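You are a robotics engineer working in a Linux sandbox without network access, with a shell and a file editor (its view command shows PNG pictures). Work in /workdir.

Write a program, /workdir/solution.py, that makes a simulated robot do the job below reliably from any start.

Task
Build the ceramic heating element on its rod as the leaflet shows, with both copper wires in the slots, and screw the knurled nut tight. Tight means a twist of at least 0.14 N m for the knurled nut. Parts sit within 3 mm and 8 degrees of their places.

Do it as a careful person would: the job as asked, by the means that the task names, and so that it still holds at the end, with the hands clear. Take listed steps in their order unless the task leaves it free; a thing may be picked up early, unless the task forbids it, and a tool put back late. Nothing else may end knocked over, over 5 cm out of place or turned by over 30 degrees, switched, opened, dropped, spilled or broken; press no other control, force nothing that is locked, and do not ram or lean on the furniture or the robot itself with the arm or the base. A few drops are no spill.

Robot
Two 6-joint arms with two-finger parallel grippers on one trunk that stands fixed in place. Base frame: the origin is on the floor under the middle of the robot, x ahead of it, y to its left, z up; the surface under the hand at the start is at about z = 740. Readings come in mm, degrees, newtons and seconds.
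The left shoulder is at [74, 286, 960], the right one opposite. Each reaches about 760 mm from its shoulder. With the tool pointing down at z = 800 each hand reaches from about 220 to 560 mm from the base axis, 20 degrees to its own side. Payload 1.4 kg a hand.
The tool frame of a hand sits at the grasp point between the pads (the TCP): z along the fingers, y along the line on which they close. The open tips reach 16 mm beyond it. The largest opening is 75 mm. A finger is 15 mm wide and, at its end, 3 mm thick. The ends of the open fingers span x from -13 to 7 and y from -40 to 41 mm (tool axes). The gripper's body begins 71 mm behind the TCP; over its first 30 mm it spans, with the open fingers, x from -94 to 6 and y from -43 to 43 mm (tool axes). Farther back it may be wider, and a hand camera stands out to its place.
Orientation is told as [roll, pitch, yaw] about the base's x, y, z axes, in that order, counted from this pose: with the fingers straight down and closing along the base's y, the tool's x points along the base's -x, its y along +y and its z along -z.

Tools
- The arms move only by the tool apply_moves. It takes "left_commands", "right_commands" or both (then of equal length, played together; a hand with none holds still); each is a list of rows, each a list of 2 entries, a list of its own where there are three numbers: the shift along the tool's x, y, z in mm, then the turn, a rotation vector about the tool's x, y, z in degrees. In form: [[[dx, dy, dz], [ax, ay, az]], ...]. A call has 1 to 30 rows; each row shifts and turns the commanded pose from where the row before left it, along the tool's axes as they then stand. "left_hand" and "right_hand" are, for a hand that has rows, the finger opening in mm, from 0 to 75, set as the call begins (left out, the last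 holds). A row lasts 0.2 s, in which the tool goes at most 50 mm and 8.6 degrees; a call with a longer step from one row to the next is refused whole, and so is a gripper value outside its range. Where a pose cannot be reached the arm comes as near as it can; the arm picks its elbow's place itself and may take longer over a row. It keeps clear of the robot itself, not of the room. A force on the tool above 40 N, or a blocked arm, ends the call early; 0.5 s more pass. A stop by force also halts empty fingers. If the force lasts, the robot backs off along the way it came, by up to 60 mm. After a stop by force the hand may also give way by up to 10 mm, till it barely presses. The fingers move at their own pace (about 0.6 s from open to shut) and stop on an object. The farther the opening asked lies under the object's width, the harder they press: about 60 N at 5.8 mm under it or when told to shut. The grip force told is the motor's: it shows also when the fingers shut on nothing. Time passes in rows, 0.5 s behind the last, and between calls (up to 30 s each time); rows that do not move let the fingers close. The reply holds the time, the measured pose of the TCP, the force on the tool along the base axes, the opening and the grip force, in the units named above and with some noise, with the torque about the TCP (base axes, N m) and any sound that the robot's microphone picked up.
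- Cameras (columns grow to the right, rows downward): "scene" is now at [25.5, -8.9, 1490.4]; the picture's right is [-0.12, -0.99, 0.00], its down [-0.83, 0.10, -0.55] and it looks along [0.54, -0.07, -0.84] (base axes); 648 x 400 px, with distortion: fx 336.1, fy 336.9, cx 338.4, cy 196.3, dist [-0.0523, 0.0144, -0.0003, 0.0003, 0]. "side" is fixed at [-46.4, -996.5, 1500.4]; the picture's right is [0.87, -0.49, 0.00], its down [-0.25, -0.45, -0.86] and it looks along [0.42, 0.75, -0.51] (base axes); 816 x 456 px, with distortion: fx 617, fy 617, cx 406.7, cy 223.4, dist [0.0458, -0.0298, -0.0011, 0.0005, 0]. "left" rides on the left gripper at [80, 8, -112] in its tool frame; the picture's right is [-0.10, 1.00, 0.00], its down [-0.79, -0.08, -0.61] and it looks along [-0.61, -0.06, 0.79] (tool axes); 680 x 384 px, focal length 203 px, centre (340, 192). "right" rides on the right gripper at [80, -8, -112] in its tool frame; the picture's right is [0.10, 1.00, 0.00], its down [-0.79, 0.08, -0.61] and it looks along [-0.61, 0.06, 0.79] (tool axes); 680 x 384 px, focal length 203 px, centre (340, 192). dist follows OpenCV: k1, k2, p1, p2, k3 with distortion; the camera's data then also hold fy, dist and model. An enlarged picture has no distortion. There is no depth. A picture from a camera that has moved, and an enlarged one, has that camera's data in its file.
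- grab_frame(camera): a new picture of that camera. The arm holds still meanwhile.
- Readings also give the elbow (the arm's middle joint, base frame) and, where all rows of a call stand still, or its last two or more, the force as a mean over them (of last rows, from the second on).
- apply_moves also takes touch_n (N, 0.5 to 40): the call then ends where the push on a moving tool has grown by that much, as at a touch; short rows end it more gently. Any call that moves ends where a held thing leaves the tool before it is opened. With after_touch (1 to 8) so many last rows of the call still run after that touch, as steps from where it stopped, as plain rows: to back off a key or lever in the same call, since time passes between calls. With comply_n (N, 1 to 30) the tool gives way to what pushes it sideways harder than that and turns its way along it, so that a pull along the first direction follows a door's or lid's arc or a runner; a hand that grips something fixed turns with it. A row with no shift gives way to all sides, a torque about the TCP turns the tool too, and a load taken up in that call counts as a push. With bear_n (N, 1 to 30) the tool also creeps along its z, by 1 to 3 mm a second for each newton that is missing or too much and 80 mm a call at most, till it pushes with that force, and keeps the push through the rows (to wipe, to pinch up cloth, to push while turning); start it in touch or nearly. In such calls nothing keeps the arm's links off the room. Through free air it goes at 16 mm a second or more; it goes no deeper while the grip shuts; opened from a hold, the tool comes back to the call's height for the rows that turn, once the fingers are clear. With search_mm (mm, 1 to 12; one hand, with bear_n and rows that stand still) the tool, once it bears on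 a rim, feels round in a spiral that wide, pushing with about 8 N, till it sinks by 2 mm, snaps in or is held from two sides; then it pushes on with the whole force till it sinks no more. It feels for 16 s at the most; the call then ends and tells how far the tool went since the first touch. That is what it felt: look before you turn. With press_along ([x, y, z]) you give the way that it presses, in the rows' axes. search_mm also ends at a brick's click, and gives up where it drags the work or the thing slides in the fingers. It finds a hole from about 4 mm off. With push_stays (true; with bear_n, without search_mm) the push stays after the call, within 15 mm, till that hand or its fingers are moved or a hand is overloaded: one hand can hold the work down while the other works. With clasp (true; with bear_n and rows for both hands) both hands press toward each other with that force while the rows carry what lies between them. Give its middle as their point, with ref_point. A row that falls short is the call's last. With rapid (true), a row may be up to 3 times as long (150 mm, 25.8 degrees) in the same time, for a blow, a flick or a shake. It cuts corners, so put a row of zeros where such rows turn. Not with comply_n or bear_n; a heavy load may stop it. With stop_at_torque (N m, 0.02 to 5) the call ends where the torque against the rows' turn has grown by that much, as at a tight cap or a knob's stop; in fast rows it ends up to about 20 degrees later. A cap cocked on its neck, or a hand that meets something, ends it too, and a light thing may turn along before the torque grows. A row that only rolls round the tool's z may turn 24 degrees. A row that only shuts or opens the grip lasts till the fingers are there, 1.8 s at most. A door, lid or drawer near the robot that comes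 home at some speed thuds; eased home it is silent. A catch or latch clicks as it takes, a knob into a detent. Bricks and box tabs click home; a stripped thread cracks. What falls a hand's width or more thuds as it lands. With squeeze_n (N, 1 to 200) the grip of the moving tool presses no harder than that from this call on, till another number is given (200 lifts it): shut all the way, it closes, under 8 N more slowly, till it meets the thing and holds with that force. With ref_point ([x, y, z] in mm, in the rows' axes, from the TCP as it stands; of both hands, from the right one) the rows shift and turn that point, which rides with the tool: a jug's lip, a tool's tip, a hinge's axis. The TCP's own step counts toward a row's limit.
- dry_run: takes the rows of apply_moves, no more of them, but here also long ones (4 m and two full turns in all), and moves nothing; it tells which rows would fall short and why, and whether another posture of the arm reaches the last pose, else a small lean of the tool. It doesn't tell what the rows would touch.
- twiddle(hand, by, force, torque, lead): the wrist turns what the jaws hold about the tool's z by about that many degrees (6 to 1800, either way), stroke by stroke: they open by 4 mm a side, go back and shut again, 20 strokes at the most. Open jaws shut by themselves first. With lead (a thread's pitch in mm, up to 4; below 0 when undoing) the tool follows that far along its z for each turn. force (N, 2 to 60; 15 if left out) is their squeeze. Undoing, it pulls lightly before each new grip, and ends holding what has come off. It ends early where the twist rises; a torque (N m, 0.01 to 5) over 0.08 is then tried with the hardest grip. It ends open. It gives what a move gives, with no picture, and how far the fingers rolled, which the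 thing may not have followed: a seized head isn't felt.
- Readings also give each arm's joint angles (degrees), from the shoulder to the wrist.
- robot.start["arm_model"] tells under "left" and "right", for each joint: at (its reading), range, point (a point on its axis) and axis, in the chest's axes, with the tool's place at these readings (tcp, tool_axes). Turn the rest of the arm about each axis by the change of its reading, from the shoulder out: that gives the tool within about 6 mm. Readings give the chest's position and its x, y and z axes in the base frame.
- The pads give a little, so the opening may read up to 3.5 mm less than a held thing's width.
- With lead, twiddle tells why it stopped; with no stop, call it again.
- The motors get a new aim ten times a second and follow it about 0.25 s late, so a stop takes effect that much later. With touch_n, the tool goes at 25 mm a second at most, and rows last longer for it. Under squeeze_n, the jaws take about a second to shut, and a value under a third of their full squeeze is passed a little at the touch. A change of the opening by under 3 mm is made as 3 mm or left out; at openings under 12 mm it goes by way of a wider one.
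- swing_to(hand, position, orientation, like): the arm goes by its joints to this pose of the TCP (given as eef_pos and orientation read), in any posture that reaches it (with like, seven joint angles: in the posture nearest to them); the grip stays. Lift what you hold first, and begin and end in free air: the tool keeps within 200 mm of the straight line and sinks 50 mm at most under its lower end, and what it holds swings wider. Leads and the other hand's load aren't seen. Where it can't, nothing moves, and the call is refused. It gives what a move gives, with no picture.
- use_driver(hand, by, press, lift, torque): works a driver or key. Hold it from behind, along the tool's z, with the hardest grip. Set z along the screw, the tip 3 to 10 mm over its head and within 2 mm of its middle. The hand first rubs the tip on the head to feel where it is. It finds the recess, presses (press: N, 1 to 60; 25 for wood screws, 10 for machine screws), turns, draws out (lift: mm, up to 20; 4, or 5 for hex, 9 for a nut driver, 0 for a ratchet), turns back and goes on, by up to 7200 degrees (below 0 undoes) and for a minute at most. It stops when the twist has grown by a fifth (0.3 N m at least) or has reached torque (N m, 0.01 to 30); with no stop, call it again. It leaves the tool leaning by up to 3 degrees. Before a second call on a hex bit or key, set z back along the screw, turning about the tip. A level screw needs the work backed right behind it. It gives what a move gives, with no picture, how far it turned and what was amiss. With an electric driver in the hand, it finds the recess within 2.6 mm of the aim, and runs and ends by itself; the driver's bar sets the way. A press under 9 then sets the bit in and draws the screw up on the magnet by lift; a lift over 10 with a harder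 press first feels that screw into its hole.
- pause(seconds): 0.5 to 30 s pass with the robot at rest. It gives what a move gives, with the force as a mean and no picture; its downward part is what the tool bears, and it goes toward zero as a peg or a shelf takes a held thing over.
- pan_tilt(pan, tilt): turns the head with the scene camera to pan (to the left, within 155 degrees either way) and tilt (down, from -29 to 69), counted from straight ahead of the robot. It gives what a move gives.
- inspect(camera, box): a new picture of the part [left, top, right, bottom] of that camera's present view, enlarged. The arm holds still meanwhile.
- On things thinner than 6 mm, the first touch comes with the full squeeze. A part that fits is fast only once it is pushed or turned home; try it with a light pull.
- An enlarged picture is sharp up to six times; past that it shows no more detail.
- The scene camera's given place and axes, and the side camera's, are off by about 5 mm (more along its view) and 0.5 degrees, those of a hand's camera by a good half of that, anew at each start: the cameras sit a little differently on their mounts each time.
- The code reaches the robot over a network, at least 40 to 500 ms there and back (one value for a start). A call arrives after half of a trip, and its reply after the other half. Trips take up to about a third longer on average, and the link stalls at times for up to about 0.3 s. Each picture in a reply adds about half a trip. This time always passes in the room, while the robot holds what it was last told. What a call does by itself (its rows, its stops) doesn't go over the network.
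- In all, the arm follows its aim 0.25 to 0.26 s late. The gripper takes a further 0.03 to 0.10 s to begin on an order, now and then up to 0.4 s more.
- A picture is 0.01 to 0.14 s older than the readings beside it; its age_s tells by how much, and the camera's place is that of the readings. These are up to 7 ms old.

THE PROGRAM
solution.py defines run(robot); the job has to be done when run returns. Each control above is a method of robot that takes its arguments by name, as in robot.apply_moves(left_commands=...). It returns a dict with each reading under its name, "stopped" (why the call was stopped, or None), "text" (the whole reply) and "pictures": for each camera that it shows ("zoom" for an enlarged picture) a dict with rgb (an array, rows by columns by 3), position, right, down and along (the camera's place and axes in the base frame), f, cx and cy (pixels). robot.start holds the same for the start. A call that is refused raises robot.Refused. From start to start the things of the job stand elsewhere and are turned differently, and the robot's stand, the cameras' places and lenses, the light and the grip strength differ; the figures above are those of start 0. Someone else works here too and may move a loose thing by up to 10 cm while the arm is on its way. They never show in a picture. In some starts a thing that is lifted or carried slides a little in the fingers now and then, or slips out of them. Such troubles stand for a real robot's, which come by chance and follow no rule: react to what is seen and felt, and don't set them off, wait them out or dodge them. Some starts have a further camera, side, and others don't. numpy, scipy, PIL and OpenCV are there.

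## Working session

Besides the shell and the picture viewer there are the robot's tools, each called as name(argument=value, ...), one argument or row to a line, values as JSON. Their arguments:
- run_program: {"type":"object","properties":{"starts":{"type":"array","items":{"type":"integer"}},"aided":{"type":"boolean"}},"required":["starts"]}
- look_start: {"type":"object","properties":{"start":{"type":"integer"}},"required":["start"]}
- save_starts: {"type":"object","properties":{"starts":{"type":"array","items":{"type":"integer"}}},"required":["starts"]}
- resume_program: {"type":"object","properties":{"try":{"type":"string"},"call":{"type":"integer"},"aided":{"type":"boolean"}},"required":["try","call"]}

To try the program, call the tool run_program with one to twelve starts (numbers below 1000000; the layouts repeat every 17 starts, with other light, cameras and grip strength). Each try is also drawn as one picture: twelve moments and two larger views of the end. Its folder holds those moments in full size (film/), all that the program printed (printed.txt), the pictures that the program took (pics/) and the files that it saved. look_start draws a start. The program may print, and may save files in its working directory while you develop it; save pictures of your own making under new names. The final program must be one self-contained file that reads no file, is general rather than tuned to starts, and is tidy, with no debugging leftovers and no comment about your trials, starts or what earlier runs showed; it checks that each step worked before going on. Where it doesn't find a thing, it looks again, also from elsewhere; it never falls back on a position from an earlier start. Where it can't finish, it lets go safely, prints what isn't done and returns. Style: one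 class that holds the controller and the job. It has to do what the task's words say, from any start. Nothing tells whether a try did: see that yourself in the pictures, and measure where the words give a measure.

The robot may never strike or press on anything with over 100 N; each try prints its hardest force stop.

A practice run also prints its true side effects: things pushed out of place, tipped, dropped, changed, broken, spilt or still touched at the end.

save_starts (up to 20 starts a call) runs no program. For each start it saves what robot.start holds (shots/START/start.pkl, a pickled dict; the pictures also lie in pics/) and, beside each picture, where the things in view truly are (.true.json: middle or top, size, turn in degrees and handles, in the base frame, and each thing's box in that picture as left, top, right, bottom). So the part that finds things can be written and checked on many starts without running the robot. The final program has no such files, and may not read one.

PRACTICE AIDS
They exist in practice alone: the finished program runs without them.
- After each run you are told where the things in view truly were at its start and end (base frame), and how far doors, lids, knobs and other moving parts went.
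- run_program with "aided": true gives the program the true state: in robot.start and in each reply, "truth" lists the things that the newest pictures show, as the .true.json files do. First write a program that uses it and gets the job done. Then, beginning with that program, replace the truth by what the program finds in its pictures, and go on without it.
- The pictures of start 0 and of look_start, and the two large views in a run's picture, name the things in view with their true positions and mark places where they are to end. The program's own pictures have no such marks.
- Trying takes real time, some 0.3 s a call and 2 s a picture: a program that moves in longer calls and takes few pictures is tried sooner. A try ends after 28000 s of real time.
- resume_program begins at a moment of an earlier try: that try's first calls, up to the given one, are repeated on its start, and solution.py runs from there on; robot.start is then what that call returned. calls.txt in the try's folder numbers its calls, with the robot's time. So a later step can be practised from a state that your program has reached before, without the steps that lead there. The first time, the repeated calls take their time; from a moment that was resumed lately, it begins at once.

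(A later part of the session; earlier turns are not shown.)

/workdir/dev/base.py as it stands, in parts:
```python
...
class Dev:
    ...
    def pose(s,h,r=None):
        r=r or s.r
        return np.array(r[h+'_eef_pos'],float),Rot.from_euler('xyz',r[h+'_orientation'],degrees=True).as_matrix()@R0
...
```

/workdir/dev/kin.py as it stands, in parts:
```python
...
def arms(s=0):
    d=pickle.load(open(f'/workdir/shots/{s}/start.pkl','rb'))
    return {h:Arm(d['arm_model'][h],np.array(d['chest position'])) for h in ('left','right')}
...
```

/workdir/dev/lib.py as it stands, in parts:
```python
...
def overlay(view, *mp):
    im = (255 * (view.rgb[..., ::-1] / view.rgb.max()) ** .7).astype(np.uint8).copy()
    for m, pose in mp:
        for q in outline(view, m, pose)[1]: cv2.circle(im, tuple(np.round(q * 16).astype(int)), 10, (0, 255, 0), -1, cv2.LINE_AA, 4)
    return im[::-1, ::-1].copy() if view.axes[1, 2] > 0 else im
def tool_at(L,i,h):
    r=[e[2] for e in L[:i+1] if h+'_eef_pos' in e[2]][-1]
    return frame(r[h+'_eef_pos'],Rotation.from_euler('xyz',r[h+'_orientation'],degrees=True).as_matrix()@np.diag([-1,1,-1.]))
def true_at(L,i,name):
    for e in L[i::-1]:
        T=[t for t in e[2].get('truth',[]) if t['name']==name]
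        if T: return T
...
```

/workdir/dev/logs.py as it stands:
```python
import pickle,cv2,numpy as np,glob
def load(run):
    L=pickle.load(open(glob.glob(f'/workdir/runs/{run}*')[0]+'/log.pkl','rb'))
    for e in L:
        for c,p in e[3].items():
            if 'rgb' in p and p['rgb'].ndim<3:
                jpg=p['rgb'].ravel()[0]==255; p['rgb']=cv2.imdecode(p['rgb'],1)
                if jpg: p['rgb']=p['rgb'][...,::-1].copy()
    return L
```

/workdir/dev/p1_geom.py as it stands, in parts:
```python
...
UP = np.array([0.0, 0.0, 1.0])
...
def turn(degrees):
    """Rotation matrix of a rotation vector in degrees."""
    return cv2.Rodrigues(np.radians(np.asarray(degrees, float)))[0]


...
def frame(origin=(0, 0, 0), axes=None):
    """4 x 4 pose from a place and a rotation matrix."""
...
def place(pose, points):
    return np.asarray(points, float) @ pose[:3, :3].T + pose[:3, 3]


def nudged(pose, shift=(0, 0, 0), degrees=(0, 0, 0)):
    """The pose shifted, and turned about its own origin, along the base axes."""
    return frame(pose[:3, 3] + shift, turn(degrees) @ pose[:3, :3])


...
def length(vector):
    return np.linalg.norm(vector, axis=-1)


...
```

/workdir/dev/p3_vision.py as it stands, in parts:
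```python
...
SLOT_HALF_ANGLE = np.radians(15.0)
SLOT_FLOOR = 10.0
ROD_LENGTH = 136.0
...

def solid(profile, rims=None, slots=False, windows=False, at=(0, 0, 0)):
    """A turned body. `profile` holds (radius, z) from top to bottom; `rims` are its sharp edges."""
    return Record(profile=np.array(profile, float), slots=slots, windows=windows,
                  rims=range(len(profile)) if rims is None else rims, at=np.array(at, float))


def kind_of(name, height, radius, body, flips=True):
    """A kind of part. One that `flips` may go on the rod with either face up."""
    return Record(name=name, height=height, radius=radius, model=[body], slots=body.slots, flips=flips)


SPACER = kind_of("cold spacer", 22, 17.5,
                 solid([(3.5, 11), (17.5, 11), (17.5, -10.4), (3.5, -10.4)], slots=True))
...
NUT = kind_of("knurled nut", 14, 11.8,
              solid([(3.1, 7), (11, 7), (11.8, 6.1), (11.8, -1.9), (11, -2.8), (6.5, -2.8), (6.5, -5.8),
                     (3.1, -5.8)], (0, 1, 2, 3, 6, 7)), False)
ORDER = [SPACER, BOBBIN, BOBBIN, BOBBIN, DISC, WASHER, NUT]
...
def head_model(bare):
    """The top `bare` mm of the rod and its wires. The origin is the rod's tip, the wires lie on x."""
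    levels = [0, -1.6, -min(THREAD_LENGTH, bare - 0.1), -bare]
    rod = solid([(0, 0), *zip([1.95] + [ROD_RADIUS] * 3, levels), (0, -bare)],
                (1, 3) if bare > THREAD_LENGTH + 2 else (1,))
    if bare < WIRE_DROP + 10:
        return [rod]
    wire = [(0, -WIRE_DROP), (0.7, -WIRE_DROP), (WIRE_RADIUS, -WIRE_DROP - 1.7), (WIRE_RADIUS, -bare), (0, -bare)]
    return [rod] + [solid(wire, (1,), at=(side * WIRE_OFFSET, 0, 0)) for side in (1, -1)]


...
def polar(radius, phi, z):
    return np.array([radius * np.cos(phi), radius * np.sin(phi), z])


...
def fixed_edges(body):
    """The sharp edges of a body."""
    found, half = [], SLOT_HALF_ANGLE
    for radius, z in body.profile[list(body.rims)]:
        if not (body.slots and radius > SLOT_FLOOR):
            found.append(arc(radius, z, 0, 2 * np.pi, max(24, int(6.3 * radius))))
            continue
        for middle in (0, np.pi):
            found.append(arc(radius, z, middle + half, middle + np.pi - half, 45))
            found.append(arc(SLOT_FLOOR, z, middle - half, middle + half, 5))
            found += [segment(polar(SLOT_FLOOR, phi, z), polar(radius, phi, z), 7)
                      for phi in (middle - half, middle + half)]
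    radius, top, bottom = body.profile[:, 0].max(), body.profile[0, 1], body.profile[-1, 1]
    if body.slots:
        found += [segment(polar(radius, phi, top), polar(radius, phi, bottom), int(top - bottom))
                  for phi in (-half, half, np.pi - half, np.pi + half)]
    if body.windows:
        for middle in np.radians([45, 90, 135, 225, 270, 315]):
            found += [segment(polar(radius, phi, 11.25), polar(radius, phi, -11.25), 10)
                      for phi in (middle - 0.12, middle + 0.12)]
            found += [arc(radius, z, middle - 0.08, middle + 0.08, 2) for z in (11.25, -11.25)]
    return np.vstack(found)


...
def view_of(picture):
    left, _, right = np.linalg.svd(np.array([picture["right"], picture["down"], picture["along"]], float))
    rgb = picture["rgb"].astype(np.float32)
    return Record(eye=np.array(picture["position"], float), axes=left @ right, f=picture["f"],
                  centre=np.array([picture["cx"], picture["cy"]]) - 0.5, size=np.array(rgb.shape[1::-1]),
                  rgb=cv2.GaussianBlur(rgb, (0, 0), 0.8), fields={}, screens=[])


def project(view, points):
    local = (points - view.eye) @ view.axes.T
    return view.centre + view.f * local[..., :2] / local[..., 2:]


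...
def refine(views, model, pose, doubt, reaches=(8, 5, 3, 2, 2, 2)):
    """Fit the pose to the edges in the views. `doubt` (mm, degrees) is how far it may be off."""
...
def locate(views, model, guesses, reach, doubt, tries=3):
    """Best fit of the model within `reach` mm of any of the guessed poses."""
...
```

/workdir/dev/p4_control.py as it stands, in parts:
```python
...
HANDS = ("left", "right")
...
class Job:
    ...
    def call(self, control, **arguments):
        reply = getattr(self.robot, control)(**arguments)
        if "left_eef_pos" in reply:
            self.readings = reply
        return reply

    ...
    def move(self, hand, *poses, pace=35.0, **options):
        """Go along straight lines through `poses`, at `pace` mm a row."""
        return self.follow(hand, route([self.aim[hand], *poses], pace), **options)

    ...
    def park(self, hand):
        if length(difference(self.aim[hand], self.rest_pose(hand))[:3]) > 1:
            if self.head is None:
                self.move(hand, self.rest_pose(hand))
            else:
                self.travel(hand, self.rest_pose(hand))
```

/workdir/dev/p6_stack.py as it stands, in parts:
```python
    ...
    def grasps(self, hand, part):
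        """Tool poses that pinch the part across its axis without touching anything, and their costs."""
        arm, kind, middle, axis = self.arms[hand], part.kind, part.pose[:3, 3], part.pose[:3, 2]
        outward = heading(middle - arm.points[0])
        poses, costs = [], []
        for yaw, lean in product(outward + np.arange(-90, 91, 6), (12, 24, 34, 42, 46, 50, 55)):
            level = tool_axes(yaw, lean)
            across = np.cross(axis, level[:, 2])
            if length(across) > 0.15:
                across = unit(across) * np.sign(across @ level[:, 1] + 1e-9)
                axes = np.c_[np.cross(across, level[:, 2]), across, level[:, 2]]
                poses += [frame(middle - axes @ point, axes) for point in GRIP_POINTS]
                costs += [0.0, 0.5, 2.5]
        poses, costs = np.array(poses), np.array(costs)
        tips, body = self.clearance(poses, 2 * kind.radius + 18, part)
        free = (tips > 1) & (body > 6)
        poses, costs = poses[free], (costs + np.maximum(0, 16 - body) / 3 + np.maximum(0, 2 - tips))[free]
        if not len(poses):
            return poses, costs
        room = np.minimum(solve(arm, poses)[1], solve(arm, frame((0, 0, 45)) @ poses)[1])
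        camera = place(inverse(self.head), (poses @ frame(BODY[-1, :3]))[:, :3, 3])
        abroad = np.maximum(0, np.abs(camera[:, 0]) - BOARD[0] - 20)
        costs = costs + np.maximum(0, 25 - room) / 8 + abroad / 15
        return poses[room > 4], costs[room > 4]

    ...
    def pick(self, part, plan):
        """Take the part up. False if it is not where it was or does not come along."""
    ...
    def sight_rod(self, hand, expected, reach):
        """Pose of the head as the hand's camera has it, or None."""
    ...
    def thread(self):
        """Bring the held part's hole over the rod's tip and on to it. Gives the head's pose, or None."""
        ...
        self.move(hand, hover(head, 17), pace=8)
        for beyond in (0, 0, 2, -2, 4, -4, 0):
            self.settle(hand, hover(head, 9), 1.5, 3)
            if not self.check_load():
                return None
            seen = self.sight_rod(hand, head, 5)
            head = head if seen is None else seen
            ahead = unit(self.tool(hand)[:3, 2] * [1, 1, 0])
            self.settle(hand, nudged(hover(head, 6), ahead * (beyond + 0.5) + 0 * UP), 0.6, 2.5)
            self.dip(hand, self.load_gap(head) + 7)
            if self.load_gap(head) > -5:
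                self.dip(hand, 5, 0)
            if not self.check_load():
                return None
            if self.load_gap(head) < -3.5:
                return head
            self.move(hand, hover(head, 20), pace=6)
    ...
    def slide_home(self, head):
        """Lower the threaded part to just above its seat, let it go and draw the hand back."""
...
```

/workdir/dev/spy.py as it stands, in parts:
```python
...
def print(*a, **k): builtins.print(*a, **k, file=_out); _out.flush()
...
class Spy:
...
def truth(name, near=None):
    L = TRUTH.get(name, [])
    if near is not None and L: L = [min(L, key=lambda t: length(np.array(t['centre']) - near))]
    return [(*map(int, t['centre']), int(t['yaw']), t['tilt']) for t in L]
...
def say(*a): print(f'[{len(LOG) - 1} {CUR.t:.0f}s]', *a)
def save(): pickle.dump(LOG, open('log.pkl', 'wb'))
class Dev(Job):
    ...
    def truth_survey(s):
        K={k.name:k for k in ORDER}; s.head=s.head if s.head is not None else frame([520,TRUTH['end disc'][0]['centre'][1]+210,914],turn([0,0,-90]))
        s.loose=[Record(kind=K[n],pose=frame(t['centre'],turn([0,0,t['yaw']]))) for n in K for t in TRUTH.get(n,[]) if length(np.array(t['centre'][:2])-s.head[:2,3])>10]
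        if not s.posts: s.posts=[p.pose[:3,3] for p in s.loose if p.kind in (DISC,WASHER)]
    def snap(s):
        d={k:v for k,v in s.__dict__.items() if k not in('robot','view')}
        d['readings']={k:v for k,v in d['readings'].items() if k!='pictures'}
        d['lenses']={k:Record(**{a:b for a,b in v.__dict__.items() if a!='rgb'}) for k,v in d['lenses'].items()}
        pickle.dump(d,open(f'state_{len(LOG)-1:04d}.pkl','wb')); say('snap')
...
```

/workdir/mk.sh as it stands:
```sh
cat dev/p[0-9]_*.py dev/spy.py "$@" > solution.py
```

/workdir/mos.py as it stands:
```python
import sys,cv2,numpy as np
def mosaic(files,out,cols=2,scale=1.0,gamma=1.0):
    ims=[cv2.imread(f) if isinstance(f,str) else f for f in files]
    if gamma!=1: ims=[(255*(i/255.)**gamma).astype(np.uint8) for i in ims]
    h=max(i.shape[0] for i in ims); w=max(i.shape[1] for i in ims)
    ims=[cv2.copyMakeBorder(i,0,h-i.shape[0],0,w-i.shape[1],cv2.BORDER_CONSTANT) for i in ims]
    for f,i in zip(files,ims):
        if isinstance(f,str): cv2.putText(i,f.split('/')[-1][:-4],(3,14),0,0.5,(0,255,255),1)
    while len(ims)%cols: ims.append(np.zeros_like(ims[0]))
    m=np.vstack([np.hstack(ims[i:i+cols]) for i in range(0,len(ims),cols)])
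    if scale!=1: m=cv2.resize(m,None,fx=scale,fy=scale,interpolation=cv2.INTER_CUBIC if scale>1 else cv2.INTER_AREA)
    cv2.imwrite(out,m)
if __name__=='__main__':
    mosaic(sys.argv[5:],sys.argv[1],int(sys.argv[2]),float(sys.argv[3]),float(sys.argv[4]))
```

```bash
cd /workdir && cat > dev/t13.py <<'E'
exec(open('/workdir/dev/lib.py').read())
import json,os
K={k.name:k for k in ORDER}; R={}
for run in ('005_start0','005_start9','005_start10','005_start11','005_start16'):
    L=load(run); d='/workdir/runs/'+run
    T={}
    for e in L:
        for t in e[2].get('truth',[]): T[(t['name'],tuple(t['centre']))]=t
    for f in sorted(glob.glob(d+'/pics/*_zoom.json'))[1:]:
        p=json.load(open(f)); p['rgb']=cv2.imread(f[:-4]+'png')[...,::-1]; v=view_of(p)
        for t in T.values():
            if t['name'] in K and not t['tilt']:
                q=project(v,np.array(t['centre'],float))
                if np.all(q>70) and np.all(q<v.size-70):
                    k=K[t['name']]; g=frame(t['centre'],turn([0,0,t['yaw']]))
                    fit=max((locate([v],k.model,[nudged(g,(g[:3,3]-v.eye)*a)],14,(200,1)) for a in (-.1,-.05,0,.05)),key=score_of)
                    R.setdefault(k.name,[]).append((length(g[:3,3]-v.eye)/length(fit.pose[:3,3]-v.eye),fit.score))
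for k,v in R.items():
    v=np.array(v); print(k,len(v),'scale',np.median(v[:,0]).round(3),v[:,0].std().round(3),'score',v[:,1].min().round(2),np.median(v[:,1]).round(2))
E
python3 dev/t13.py
```

```text
wound bobbin 21 scale 1.028 0.005 score 0.82 0.85
end disc 8 scale 1.026 0.005 score 0.78 0.8
thick washer 6 scale 1.075 0.005 score 0.76 0.77
knurled nut 5 scale 1.056 0.002 score 0.57 0.6
cold spacer 7 scale 1.028 0.005 score 0.88 0.89
```

```bash
cd /workdir && cat > dev/t14.py <<'E'
exec(open('/workdir/dev/lib.py').read())
import json,os,re,sys
def views_of(run,name,idx=None):
    L=load(run); out=[]
    for line in open(glob.glob(f'/workdir/runs/{run}*')[0]+'/out.txt'):
        m=re.match(r'\[(\d+) \d+s\] sight (\w) '+name+r' ([\d.]+) .*grip \[(.*?)\]',line)
        if m and float(m[3])>.7:
            i=int(m[1]); h='left' if m[2]=='l' else 'right'; v=view_of(L[i][3]['zoom'])
            t=min(true_at(L,i,name),key=lambda t:length(np.array(t['centre'])-tool_at(L,i,h)[:3,3]))
            g=frame(place(tool_at(L,i,h),np.array(m[4].split(),float)),turn([-2,-2 if h=='left' else 3,0])@turn([0,0,t['yaw']]))
            out.append((v,g))
    return out
def fitall(model,V,s=1):
    F=[locate([v],model,[nudged(g,(g[:3,3]-v.eye)*(s-1))],5,(50,20),1) for v,g in V]
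    return [(v,refine([v],model,f.pose,(50,20)).pose) for (v,g),f in zip(V,F)]
def score(model,V): return np.mean([refine([v],model,g,(50,20),(3,2,2)).score for v,g in V])
def tune(make,p,V,s):
    V=fitall(make(p),V,s); best=score(make(p),V)
    for step in (.2,.1,.05):
        for rep in range(2):
          for k in p:
            for sg in (1,-1):
                q=dict(p); q[k]=p[k]+sg*step; sc=score(make(q),V)
                if sc>best+1e-4: best,p=sc,q; break
          V=fitall(make(p),V); best=score(make(p),V)
        print({k:round(v,2) for k,v in p.items()},round(best,3),flush=True)
    return p,V
def show(tag,model,V):
    fs=[]
    for i,(v,g) in enumerate(V[:6]):
        im=overlay(v,(model,g)); c=project(v,g[:3,3]); c=(v.size-c if v.axes[1,2]>0 else c).astype(int); r=int(24*v.f/length(g[:3,3]-v.eye))
        im=cv2.resize(np.pad(im,((r,r),(r,r),(0,0)))[c[1]:c[1]+2*r,c[0]:c[0]+2*r],(520,520),interpolation=cv2.INTER_CUBIC); cv2.imwrite(f'/tmp/{tag}{i}.png',im); fs.append(f'/tmp/{tag}{i}.png')
    os.system(f'python3 mos.py /tmp/{tag}.png 3 1 1 '+' '.join(fs))
if __name__=='__main__':
    w=sys.argv[1]
    if w=='a':
        SLOT_FLOOR=10.3
        V=views_of('012_start1','cold spacer')[:5]
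        mk=lambda p:[solid([(p['h'],11),(p['r'],11),(p['r'],-11),(p['h'],-11)],slots=True)]
        p,V=tune(mk,dict(r=18,h=3.6),V,1.028); show('sp',mk(p),V)
        V=views_of('012_start1','end disc')[:6]
        mk=lambda p:[solid([(p['h'],6),(p['t'],6),(p['r'],p['z']),(p['r'],-6),(p['h'],-6)])]
        p,V=tune(mk,dict(r=18,h=3.6,t=14,z=2),V,1.028); show('di',mk(p),V)
    else:
        V=views_of('013_start1','thick washer')[:3]+views_of('013_start8','thick washer')[:3]
        mk=lambda p:[solid([(p['h'],2),(p['r']-p['c'],2),(p['r'],2-p['c']),(p['r'],p['c']-2),(p['r']-p['c'],-2),(p['h'],-2)],(0,2,3))]
        p,V=tune(mk,dict(r=11,h=4.3,c=.3),V,1.09); show('wa',mk(p),V)
E
(python3 dev/t14.py a > /tmp/a.txt 2>&1 &) ; python3 dev/t14.py b; sleep 20; cat /tmp/a.txt
```

```text
{'r': 10.8, 'h': 4.3, 'c': 0.3} 0.758
{'r': 10.8, 'h': 4.2, 'c': 0.3} 0.765
{'r': 10.85, 'h': 4.2, 'c': 0.3} 0.765
{'r': 17.8, 'h': 3.4} 0.775
{'r': 17.7, 'h': 3.5} 0.777
{'r': 17.75, 'h': 3.5} 0.781
{'r': 18, 'h': 3.6, 't': 14, 'z': 2} 0.753
{'r': 18, 'h': 3.5, 't': 14.1, 'z': 1.9} 0.766
{'r': 18.05, 'h': 3.55, 't': 14.15, 'z': 1.9} 0.77
```

```bash
cd /workdir && cat > dev/t15.py <<'E'
__name__='x'; exec(open('/workdir/dev/t14.py').read())
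L=load('006_start5'); d='/workdir/runs/006_start5'
V=[]
t=[t for e in L for t in e[2].get('truth',[]) if t['name']=='knurled nut'][0]; g=frame(t['centre'])
for f in sorted(glob.glob(d+'/pics/*_zoom.json')):
    p=json.load(open(f)); p['rgb']=cv2.imread(f[:-4]+'png')[...,::-1]; v=view_of(p); q=project(v,g[:3,3])
    if np.all(q>70) and np.all(q<v.size-70): print(f,v.f,length(g[:3,3]-v.eye),q); V.append((v,locate([v],NUT.model,[g],20,(20,4)).pose))
print(len(V))
pickle.dump(V,open('/tmp/nutV.pkl','wb'))
show('nu',NUT.model,V)
E
python3 dev/t15.py
```

```text
Traceback (most recent call last):
  File "/workdir/dev/t15.py", line 4, in <module>
    t=[t for e in L for t in e[2].get('truth',[]) if t['name']=='knurled nut'][0]; g=frame(t['centre'])
      ~~~~~~~~~~~~~~~~~~~~~~~~~~~~~~~~~~~~~~~~~~~~~~~~~~~~~~~~~~~~~~~~~~~~~~~~^^^
IndexError: list index out of range
```

View /tmp/nu.png

```text
The path /tmp/nu.png does not exist. Please provide a valid path.
```

```bash
cd /workdir && sed -i "s/^t=\[t for e in L.*$/t=[t for f in glob.glob('shots\/5\/**\/*.true.json',recursive=True) for t in json.load(open(f))['things'] if t['name']=='knurled nut'][0]; g=frame(t['centre'])/" dev/t15.py && python3 dev/t15.py
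```

```text
/workdir/runs/006_start5/pics/014_zoom.json 1012.9 190.63037533404795 [243.79 249.39]
/workdir/runs/006_start5/pics/017_zoom.json 1012.9 181.5397752560028 [233.29 206.7 ]
/workdir/runs/006_start5/pics/020_zoom.json 1012.9 173.43405086660462 [334.19 181.42]
/workdir/runs/006_start5/pics/023_zoom.json 1012.9 145.7050445248894 [332.79 192.81]
/workdir/runs/006_start5/pics/025_zoom.json 1012.9 137.5739074097992 [332.18 191.34]
5
```

View /tmp/nu.png

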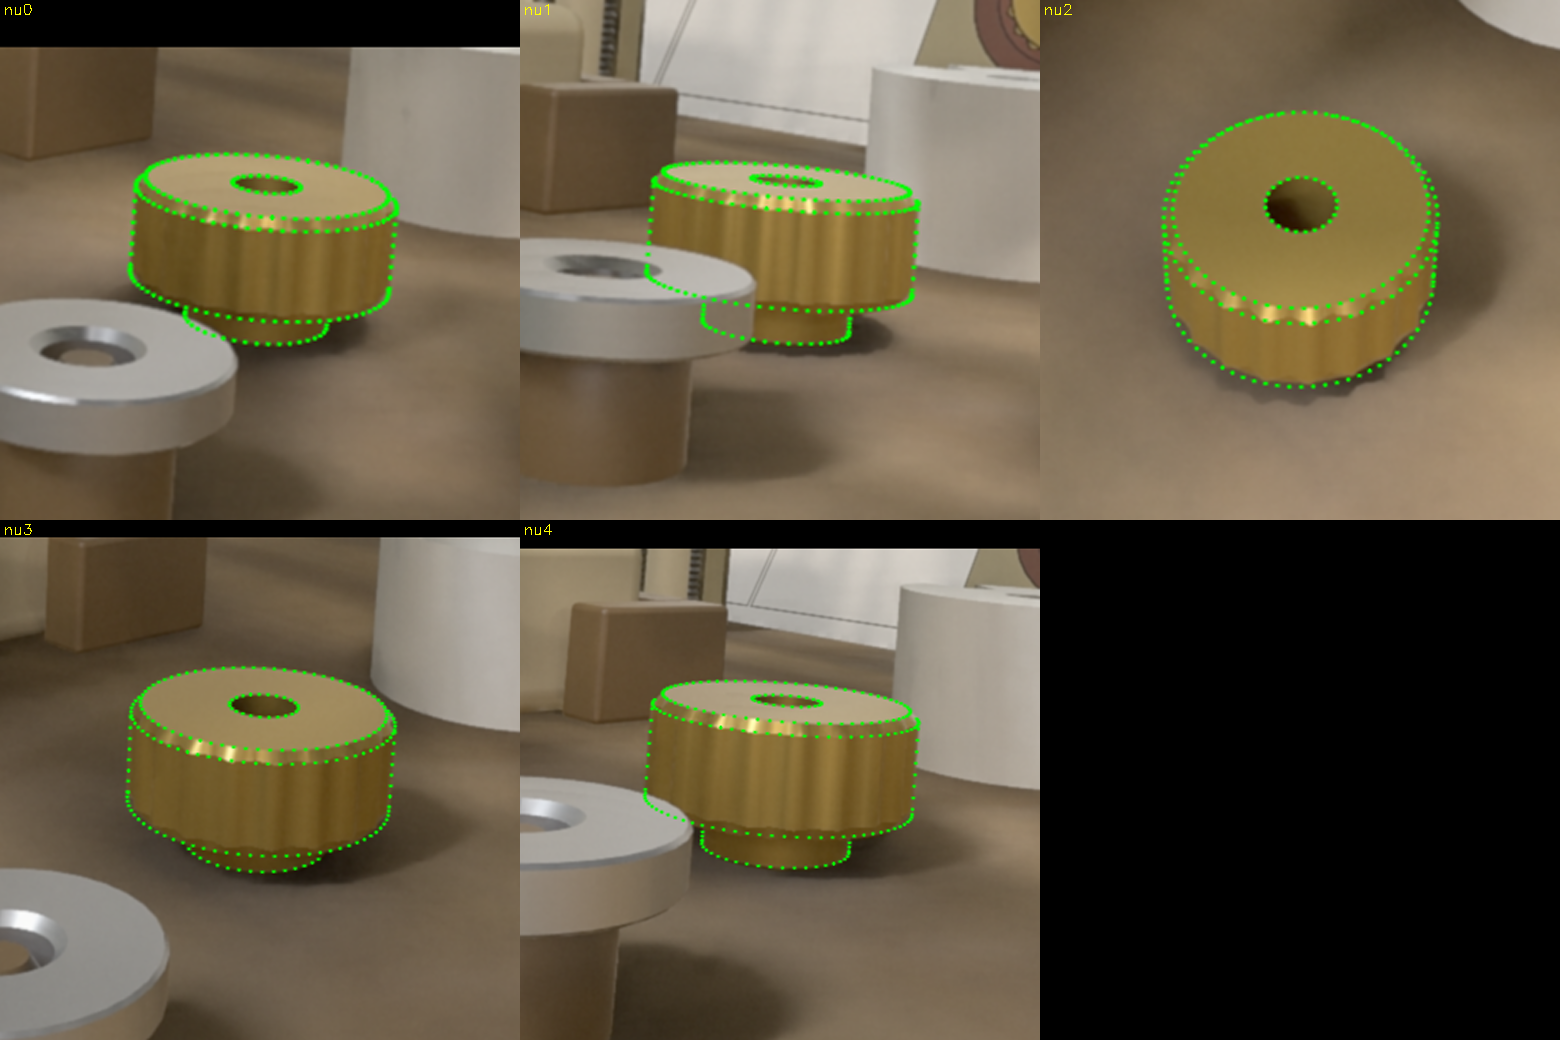

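```bash
cd /workdir && cat > dev/t16.py <<'E'
__name__='x'; exec(open('/workdir/dev/t14.py').read())
V=pickle.load(open('/tmp/nutV.pkl','rb')); V=[V[i] for i in (0,2,3,4)]
mk=lambda p:[solid([(p['h'],7),(p['t'],7),(p['r'],p['z1']),(p['r'],p['z2']),(p['t'],p['z2']-(7-p['z1'])),(p['c'],p['z2']-(7-p['z1'])),(p['c'],p['b']),(p['h'],p['b'])],(0,1,2,3,6,7))]
p,V=tune(mk,dict(h=3.3,t=11.7,r=12.6,z1=6.0,z2=-2.4,c=6.95,b=-6.7),V,1.07); show('nu',mk(p),V)
E
python3 dev/t16.py
```

```text
{'h': 3.3, 't': 11.7, 'r': 12.6, 'z1': 6.0, 'z2': -2.6, 'c': 6.95, 'b': -6.7} 0.676
{'h': 3.3, 't': 11.8, 'r': 12.7, 'z1': 6.1, 'z2': -2.7, 'c': 7.05, 'b': -6.8} 0.698
{'h': 3.3, 't': 11.85, 'r': 12.7, 'z1': 6.1, 'z2': -2.75, 'c': 7.05, 'b': -6.8} 0.7
```

```bash
cd /workdir && python3 - <<'E'
s=open('dev/p3_vision.py').read()
a=s.index('SLOT_FLOOR = 10.0'); b=s.index('def solid(')
s=s[:a]+'''SLOT_FLOOR = 10.3
ROD_LENGTH = 136.0
ROD_RADIUS = 3.0
WIRE_OFFSET = 13.88
WIRE_RADIUS = 1.6
WIRE_DROP = 34.2
THREAD_LENGTH = 22.0


'''+s[b:]
a=s.index('SPACER = kind_of'); b=s.index('ORDER = ')
s=s[:a]+'''SPACER = kind_of("cold spacer", 22, 18.0, solid([(3.6, 11), (18, 11), (18, -11), (3.6, -11)], slots=True))
BOBBIN = kind_of("wound bobbin", 28, 18.0,
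                 solid([(3.6, 14), (18, 14), (18, -14), (3.6, -14)], slots=True, windows=True))
DISC = kind_of("end disc", 12, 18.0, solid([(3.55, 6), (14.1, 6), (18, 1.9), (18, -6), (3.55, -6)]), False)
WASHER = kind_of("thick washer", 4, 11.0,
                 solid([(4.25, 2), (10.6, 2), (10.9, 1.7), (10.9, -1.7), (10.6, -2), (4.25, -2)], (0, 2, 3)))
NUT = kind_of("knurled nut", 14, 13.0,
              solid([(3.3, 7), (11.85, 7), (12.7, 6.1), (12.7, -2.75), (11.85, -3.2), (7.05, -3.2), (7.05, -6.9),
                     (3.3, -6.9)], (0, 1, 2, 3, 6, 7)), False)
'''+s[b:]
s=s.replace("levels = [0, -1.6,","levels = [0, -1.65,").replace("[1.95] +","[2.0] +").replace("(11.25, -11.25)","(11.55, -11.55)").replace("phi, 11.25), polar(radius, phi, -11.25)","phi, 11.55), polar(radius, phi, -11.55)")
open('dev/p3_vision.py','w').write(s)
E
python3 dev/t13.py; cat > dev/t17.py <<'E'
__name__='x'; exec(open('/workdir/dev/t14.py').read())
V=views_of('012_start1','wound bobbin'); V=V[::3][:6]
V=fitall(BOBBIN.model,V,1.028); print(score(BOBBIN.model,V)); show('bo',BOBBIN.model,V)
E
python3 dev/t17.py
```

```text
wound bobbin 21 scale 1.0 0.005 score 0.83 0.86
end disc 8 scale 0.995 0.005 score 0.79 0.8
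thick washer 6 scale 0.988 0.005 score 0.77 0.78
knurled nut 5 scale 0.98 0.005 score 0.56 0.59
cold spacer 7 scale 1.0 0.005 score 0.88 0.89
0.7564856007429225
```

View /tmp/bo.png

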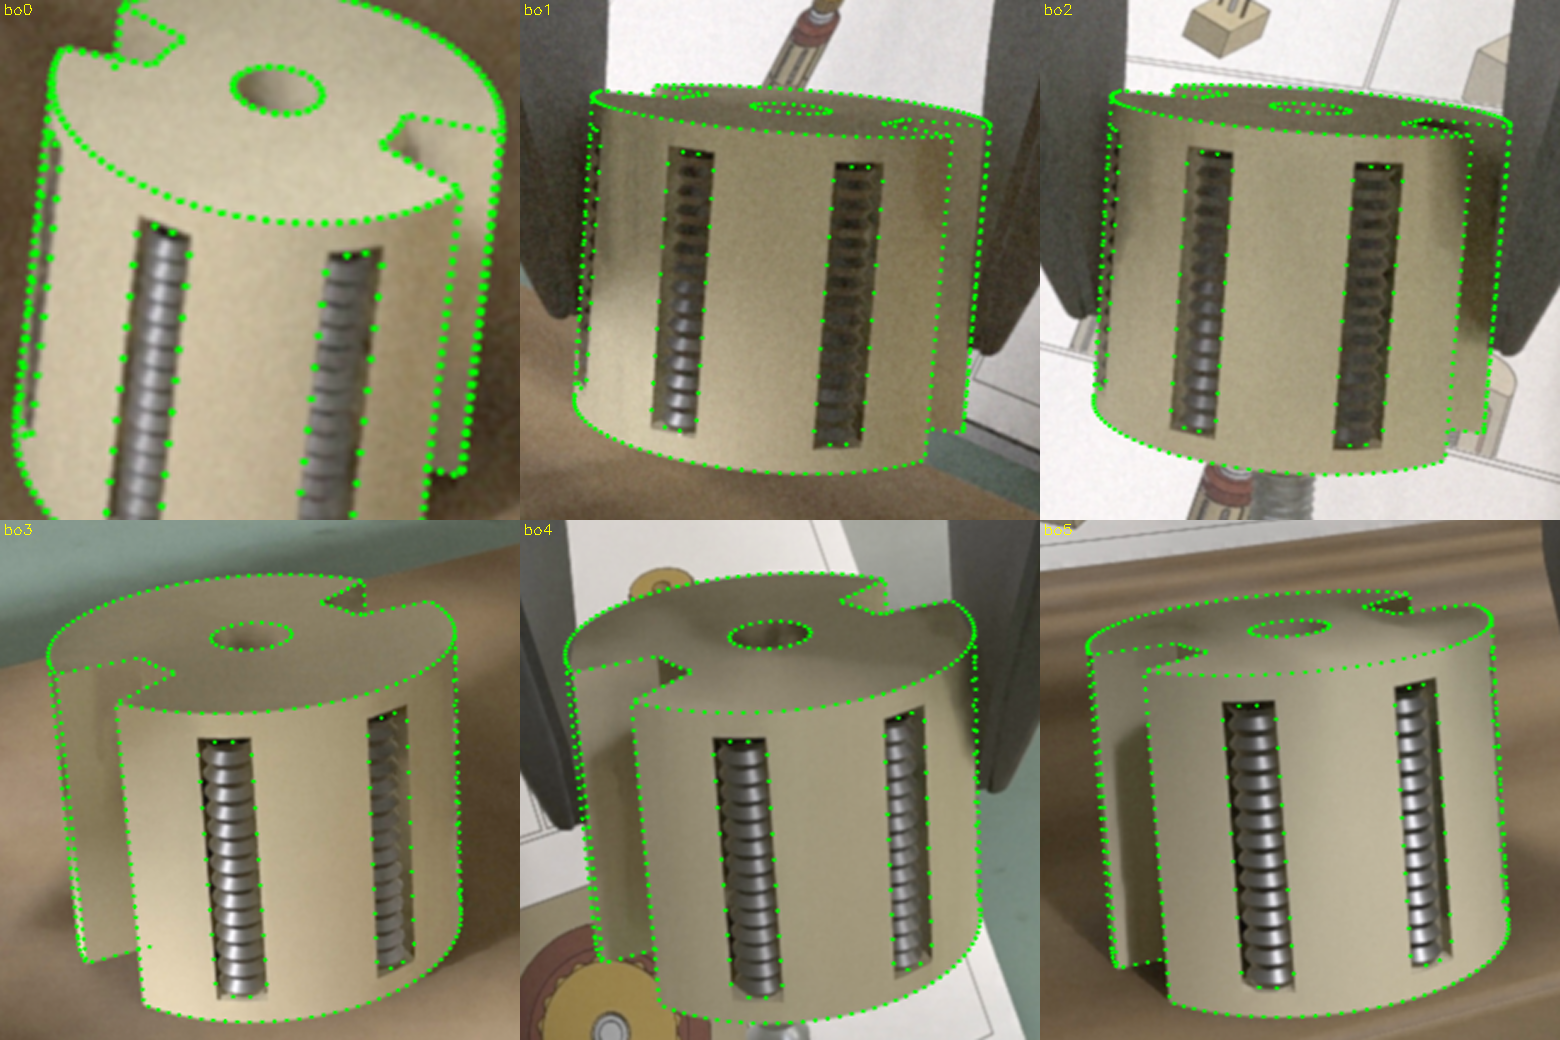

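```bash
cd /workdir && sed -i 's/11\.55/11.8/g' dev/p3_vision.py && python3 - <<'E'
s=open('dev/p3_vision.py').read()
s=s.replace('''def kind_of(name, height, radius, body, flips=True):
    """A kind of part. One that `flips` may go on the rod with either face up."""
    return Record(name=name, height=height, radius=radius, model=[body], slots=body.slots, flips=flips)''','''def kind_of(name, height, radius, body, flips=True, waist=0.0):
    """A kind of part. One that `flips` may go on the rod with either face up; it is held at its `waist`."""
    return Record(name=name, height=height, radius=radius, model=[body], slots=body.slots, flips=flips, waist=waist)''')
s=s.replace("(0, 1, 2, 3, 6, 7)), False)","(0, 1, 2, 3, 6, 7)), False, 1.7)")
open('dev/p3_vision.py','w').write(s)
s=open('dev/p6_stack.py').read()
s=s.replace("arm, kind, middle, axis = self.arms[hand], part.kind, part.pose[:3, 3], part.pose[:3, 2]","arm, kind, axis = self.arms[hand], part.kind, part.pose[:3, 2]\n        middle = place(part.pose, kind.waist * UP)")
s=s.replace("(beyond + 0.5) + 0 * UP","beyond")
open('dev/p6_stack.py','w').write(s)
E
cat > dev/e9.py <<'E'
def run(robot):
    s=Dev(Spy(robot))
    try:
        for h in HANDS: s.park(h)
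        s.call('pan_tilt',pan=0,tilt=55); s.call('grab_frame',camera='scene'); s.truth_survey()
        for K in ORDER:
            for attempt in range(2):
                part=min((p for p in s.loose if p.kind is K),key=lambda p:length(p.pose[:3,3]-s.head[:3,3]))
                plan=s.plan(part)
                if s.pick(part,plan): break
                say('PICK FAILED'); s.load=None; s.move(plan.hand,nudged(s.aim[plan.hand],50*UP),opening=60); s.park(plan.hand); s.call('grab_frame',camera='scene'); s.truth_survey()
            else: break
            s.snap()
            if K is NUT: break
            head=s.thread()
            if head is None: say('THREAD FAILED'); break
            h=s.load.hand; s.slide_home(head); s.stacked+=1
            s.sight_rod(h,head,12); say('DONE',K.name,truth(K.name,s.head[:3,3]),truth('element head'))
    except Exception: print(traceback.format_exc())
    save()
E
sh mk.sh dev/e9.py
```

```text
(no output)
```

run_program(
  starts=[1,8,12,3],
  aided=true,
)

```text
start 1: the program ran to its end; ended at 486 s after 254 calls; force stops 0; side effects: ce nut is still touched; picture: runs/014_start1/film.png
truly, at the start (base frame, mm): cold spacer middle [503.0, 117.0, 763.0], turned 6.0 degrees; wound bobbin middle [411.0, 176.0, 766.0], turned 101.0 degrees; wound bobbin middle [479.0, 189.0, 766.0], turned 7.0 degrees; wound bobbin middle [569.0, -74.0, 766.0], turned -65.0 degrees; end disc middle [550.0, -210.0, 767.0], turned -90.0 degrees; thick washer middle [460.0, -110.0, 763.0], turned -90.0 degrees; knurled nut middle [509.0, -163.0, 759.0], turned -168.0 degrees; blue t-shirt middle [472.0, -448.0, 784.0], its own corners (two of the hem, then the upper outer ends) [[378.0, -456.0, 743.0], [482.0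, -429.0, 742.0], [391.0, -576.0, 752.0], [403.0, -388.0, 741.0]], the middle of its top edge [582.0, -479.0, 744.0], 12% lying open; element head middle [520.0, 0.0, 833.0], turned -90.0 degrees; element kit board middle [520.0, 0.0, 754.0], turned -90.0 degrees; folded blue t-shirt middle [381.0, -802.0, 769.0], turned -89.0 degrees; folded blue t-shirt middle [387.0, -798.0, 749.0], turned -91.0 degrees
truly, at the end (base frame, mm): cold spacer middle [521.0, 0.0, 789.0], turned 89.0 degrees; wound bobbin middle [520.0, -1.0, 870.0], turned 92.0 degrees; wound bobbin middle [521.0, 0.0, 842.0], turned -90.0 degrees; wound bobbin middle [521.0, -1.0, 814.0], turned -88.0 degrees; end disc middle [520.0, 0.0, 890.0], turned -37.0 degrees; thick washer middle [520.0, 0.0, 898.0], turned -60.0 degrees; knurled nut middle [504.0, -166.0, 804.0], turned -168.0 degrees; element head middle [520.0, 0.0, 833.0], turned -90.0 degrees; element kit board middle [520.0, 0.0, 754.0], turned -90.0 degrees; blue t-shirt middle [472.0, -448.0, 784.0], its own corners (two of the hem, then the upper outer ends) [[378.0, -456.0, 743.0], [482.0, -429.0, 742.0], [391.0, -576.0, 752.0], [403.0, -388.0, 741.0]], the middle of its top edge [582.0, -479.0, 744.0], 12% lying open; dry element leaflet middle [783.0, 13.0, 873.0], turned -94.0 degrees

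start 8: the program ran to its end; ended at 561 s after 251 calls; force stops 0; side effects: ce nut is still touched; picture: runs/014_start8/film.png
truly, at the start (base frame, mm): cold spacer middle [631.0, 189.0, 763.0], turned 15.0 degrees; wound bobbin middle [552.0, 241.0, 766.0], turned 51.0 degrees; wound bobbin middle [540.0, 125.0, 766.0], turned 151.0 degrees; wound bobbin middle [447.0, 208.0, 766.0], turned -11.0 degrees; end disc middle [550.0, -210.0, 767.0], turned -90.0 degrees; thick washer middle [460.0, -110.0, 763.0], turned -90.0 degrees; knurled nut middle [400.0, 37.0, 759.0], turned -75.0 degrees; blue t-shirt middle [472.0, -447.0, 784.0], its own corners (two of the hem, then the upper outer ends) [[378.0, -455.0, 743.0], [482.0, -428.0, 742.0], [391.0, -576.0, 752.0], [403.0, -388.0, 741.0]], the middle of its top edge [582.0, -479.0, 744.0], 12% lying open; folded blue t-shirt middle [381.0, -802.0, 769.0], turned -89.0 degrees; folded blue t-shirt middle [387.0, -798.0, 749.0], turned -91.0 degrees
truly, at the end (base frame, mm): cold spacer middle [520.0, 0.0, 789.0], turned 85.0 degrees; wound bobbin middle [520.0, 0.0, 870.0], turned 90.0 degrees; wound bobbin middle [520.0, 0.0, 814.0], turned 90.0 degrees; wound bobbin middle [520.0, 0.0, 842.0], turned -90.0 degrees; end disc middle [520.0, -1.0, 890.0], turned -50.0 degrees; thick washer middle [520.0, 0.0, 898.0], turned -158.0 degrees; knurled nut middle [393.0, 40.0, 806.0], turned -76.0 degrees; element head middle [520.0, 0.0, 833.0], turned -90.0 degrees; element kit board middle [520.0, 0.0, 754.0], turned -90.0 degrees; blue t-shirt middle [472.0, -447.0, 784.0], its own corners (two of the hem, then the upper outer ends) [[378.0, -455.0, 743.0], [482.0, -428.0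, 742.0], [391.0, -576.0, 752.0], [403.0, -388.0, 741.0]], the middle of its top edge [582.0, -479.0, 744.0], 12% lying open; dry element leaflet middle [773.0, 106.0, 873.0], turned -92.0 degrees; folded blue t-shirt middle [381.0, -802.0, 769.0], turned -89.0 degrees; folded blue t-shirt middle [387.0, -798.0, 749.0], turned -91.0 degrees

start 12: the program ran to its end; ended at 461 s after 234 calls; force stops 0; side effects: ce nut is still touched; picture: runs/014_start12/film.png
truly, at the start (base frame, mm): cold spacer middle [612.0, -145.0, 763.0], turned -179.0 degrees; wound bobbin middle [523.0, 342.0, 766.0], turned -173.0 degrees; wound bobbin middle [414.0, 196.0, 766.0], turned 95.0 degrees; wound bobbin middle [510.0, 410.0, 754.0], turned 21.0 degrees; end disc middle [550.0, -110.0, 767.0], turned -90.0 degrees; thick washer middle [460.0, -10.0, 763.0], turned -90.0 degrees; knurled nut middle [445.0, -136.0, 759.0], turned -7.0 degrees; blue t-shirt middle [472.0, -348.0, 784.0], its own corners (two of the hem, then the upper outer ends) [[378.0, -356.0, 743.0], [482.0, -329.0, 742.0], [391.0, -476.0, 752.0], [403.0, -288.0, 741.0]], the middle of its top edge [582.0, -379.0, 744.0], 12% lying open; element head middle [520.0, 100.0, 833.0], turned -90.0 degrees; element kit board middle [520.0, 100.0, 754.0], turned -90.0 degrees
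truly, at the end (base frame, mm): cold spacer middle [520.0, 100.0, 789.0], turned -89.0 degrees; wound bobbin middle [520.0, 100.0, 842.0], turned 88.0 degrees; wound bobbin middle [520.0, 100.0, 814.0], turned 90.0 degrees; wound bobbin middle [520.0, 100.0, 870.0], turned -91.0 degrees; end disc middle [520.0, 100.0, 890.0], turned -47.0 degrees; thick washer middle [520.0, 100.0, 898.0], turned -31.0 degrees; knurled nut middle [438.0, -132.0, 798.0], turned -6.0 degrees; blue t-shirt middle [472.0, -348.0, 784.0], its own corners (two of the hem, then the upper outer ends) [[378.0, -356.0, 743.0], [482.0, -329.0, 742.0], [391.0, -476.0, 752.0], [403.0, -288.0, 741.0]], the middle of its top edge [582.0, -379.0, 744.0], 12% lying open; element head middle [520.0, 100.0, 833.0], turned -90.0 degrees; element kit board middle [520.0, 100.0, 754.0], turned -90.0 degrees; folded blue t-shirt middle [381.0, -702.0, 769.0], turned -89.0 degrees; folded blue t-shirt middle [387.0, -698.0, 749.0], turned -91.0 degrees; dry element leaflet middle [793.0, 120.0, 873.0], turned -90.0 degrees

start 3: the program ran to its end; ended at 490 s after 242 calls; force stops 0; side effects: none; picture: runs/014_start3/film.png
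truly, at the start (base frame, mm): cold spacer middle [624.0, -198.0, 763.0], turned -177.0 degrees; wound bobbin middle [472.0, 154.0, 766.0], turned 71.0 degrees; wound bobbin middle [408.0, 180.0, 766.0], turned -130.0 degrees; wound bobbin middle [525.0, 188.0, 766.0], turned -2.0 degrees; end disc middle [550.0, -210.0, 767.0], turned -90.0 degrees; thick washer middle [460.0, -110.0, 763.0], turned -90.0 degrees; knurled nut middle [372.0, -66.0, 747.0], turned 1.0 degrees; blue t-shirt middle [472.0, -448.0, 784.0], its own corners (two of the hem, then the upper outer ends) [[378.0, -456.0, 743.0], [482.0, -429.0, 742.0], [391.0, -576.0, 752.0], [403.0, -388.0, 741.0]], the middle of its top edge [582.0, -479.0, 744.0], 12% lying open; folded blue t-shirt middle [381.0, -802.0, 769.0], turned -89.0 degrees; folded blue t-shirt middle [387.0, -798.0, 749.0], turned -91.0 degrees
truly, at the end (base frame, mm): cold spacer middle [521.0, -1.0, 789.0], turned -89.0 degrees; wound bobbin middle [521.0, -1.0, 814.0], turned 89.0 degrees; wound bobbin middle [521.0, 1.0, 870.0], turned -90.0 degrees; wound bobbin middle [521.0, 0.0, 842.0], turned -90.0 degrees; end disc middle [520.0, 0.0, 890.0], turned -56.0 degrees; thick washer middle [694.0, -90.0, 742.0], turned -50.0 degrees; knurled nut middle [323.0, -34.0, 747.0], turned 4.0 degrees; blue t-shirt middle [472.0, -448.0, 784.0], its own corners (two of the hem, then the upper outer ends) [[378.0, -456.0, 743.0], [482.0, -429.0, 742.0], [391.0, -576.0, 752.0], [403.0, -388.0, 741.0]], the middle of its top edge [582.0, -479.0, 744.0], 12% lying open; folded blue t-shirt middle [381.0, -802.0, 769.0], turned -89.0 degrees; folded blue t-shirt middle [387.0, -798.0, 749.0], turned -91.0 degrees
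```

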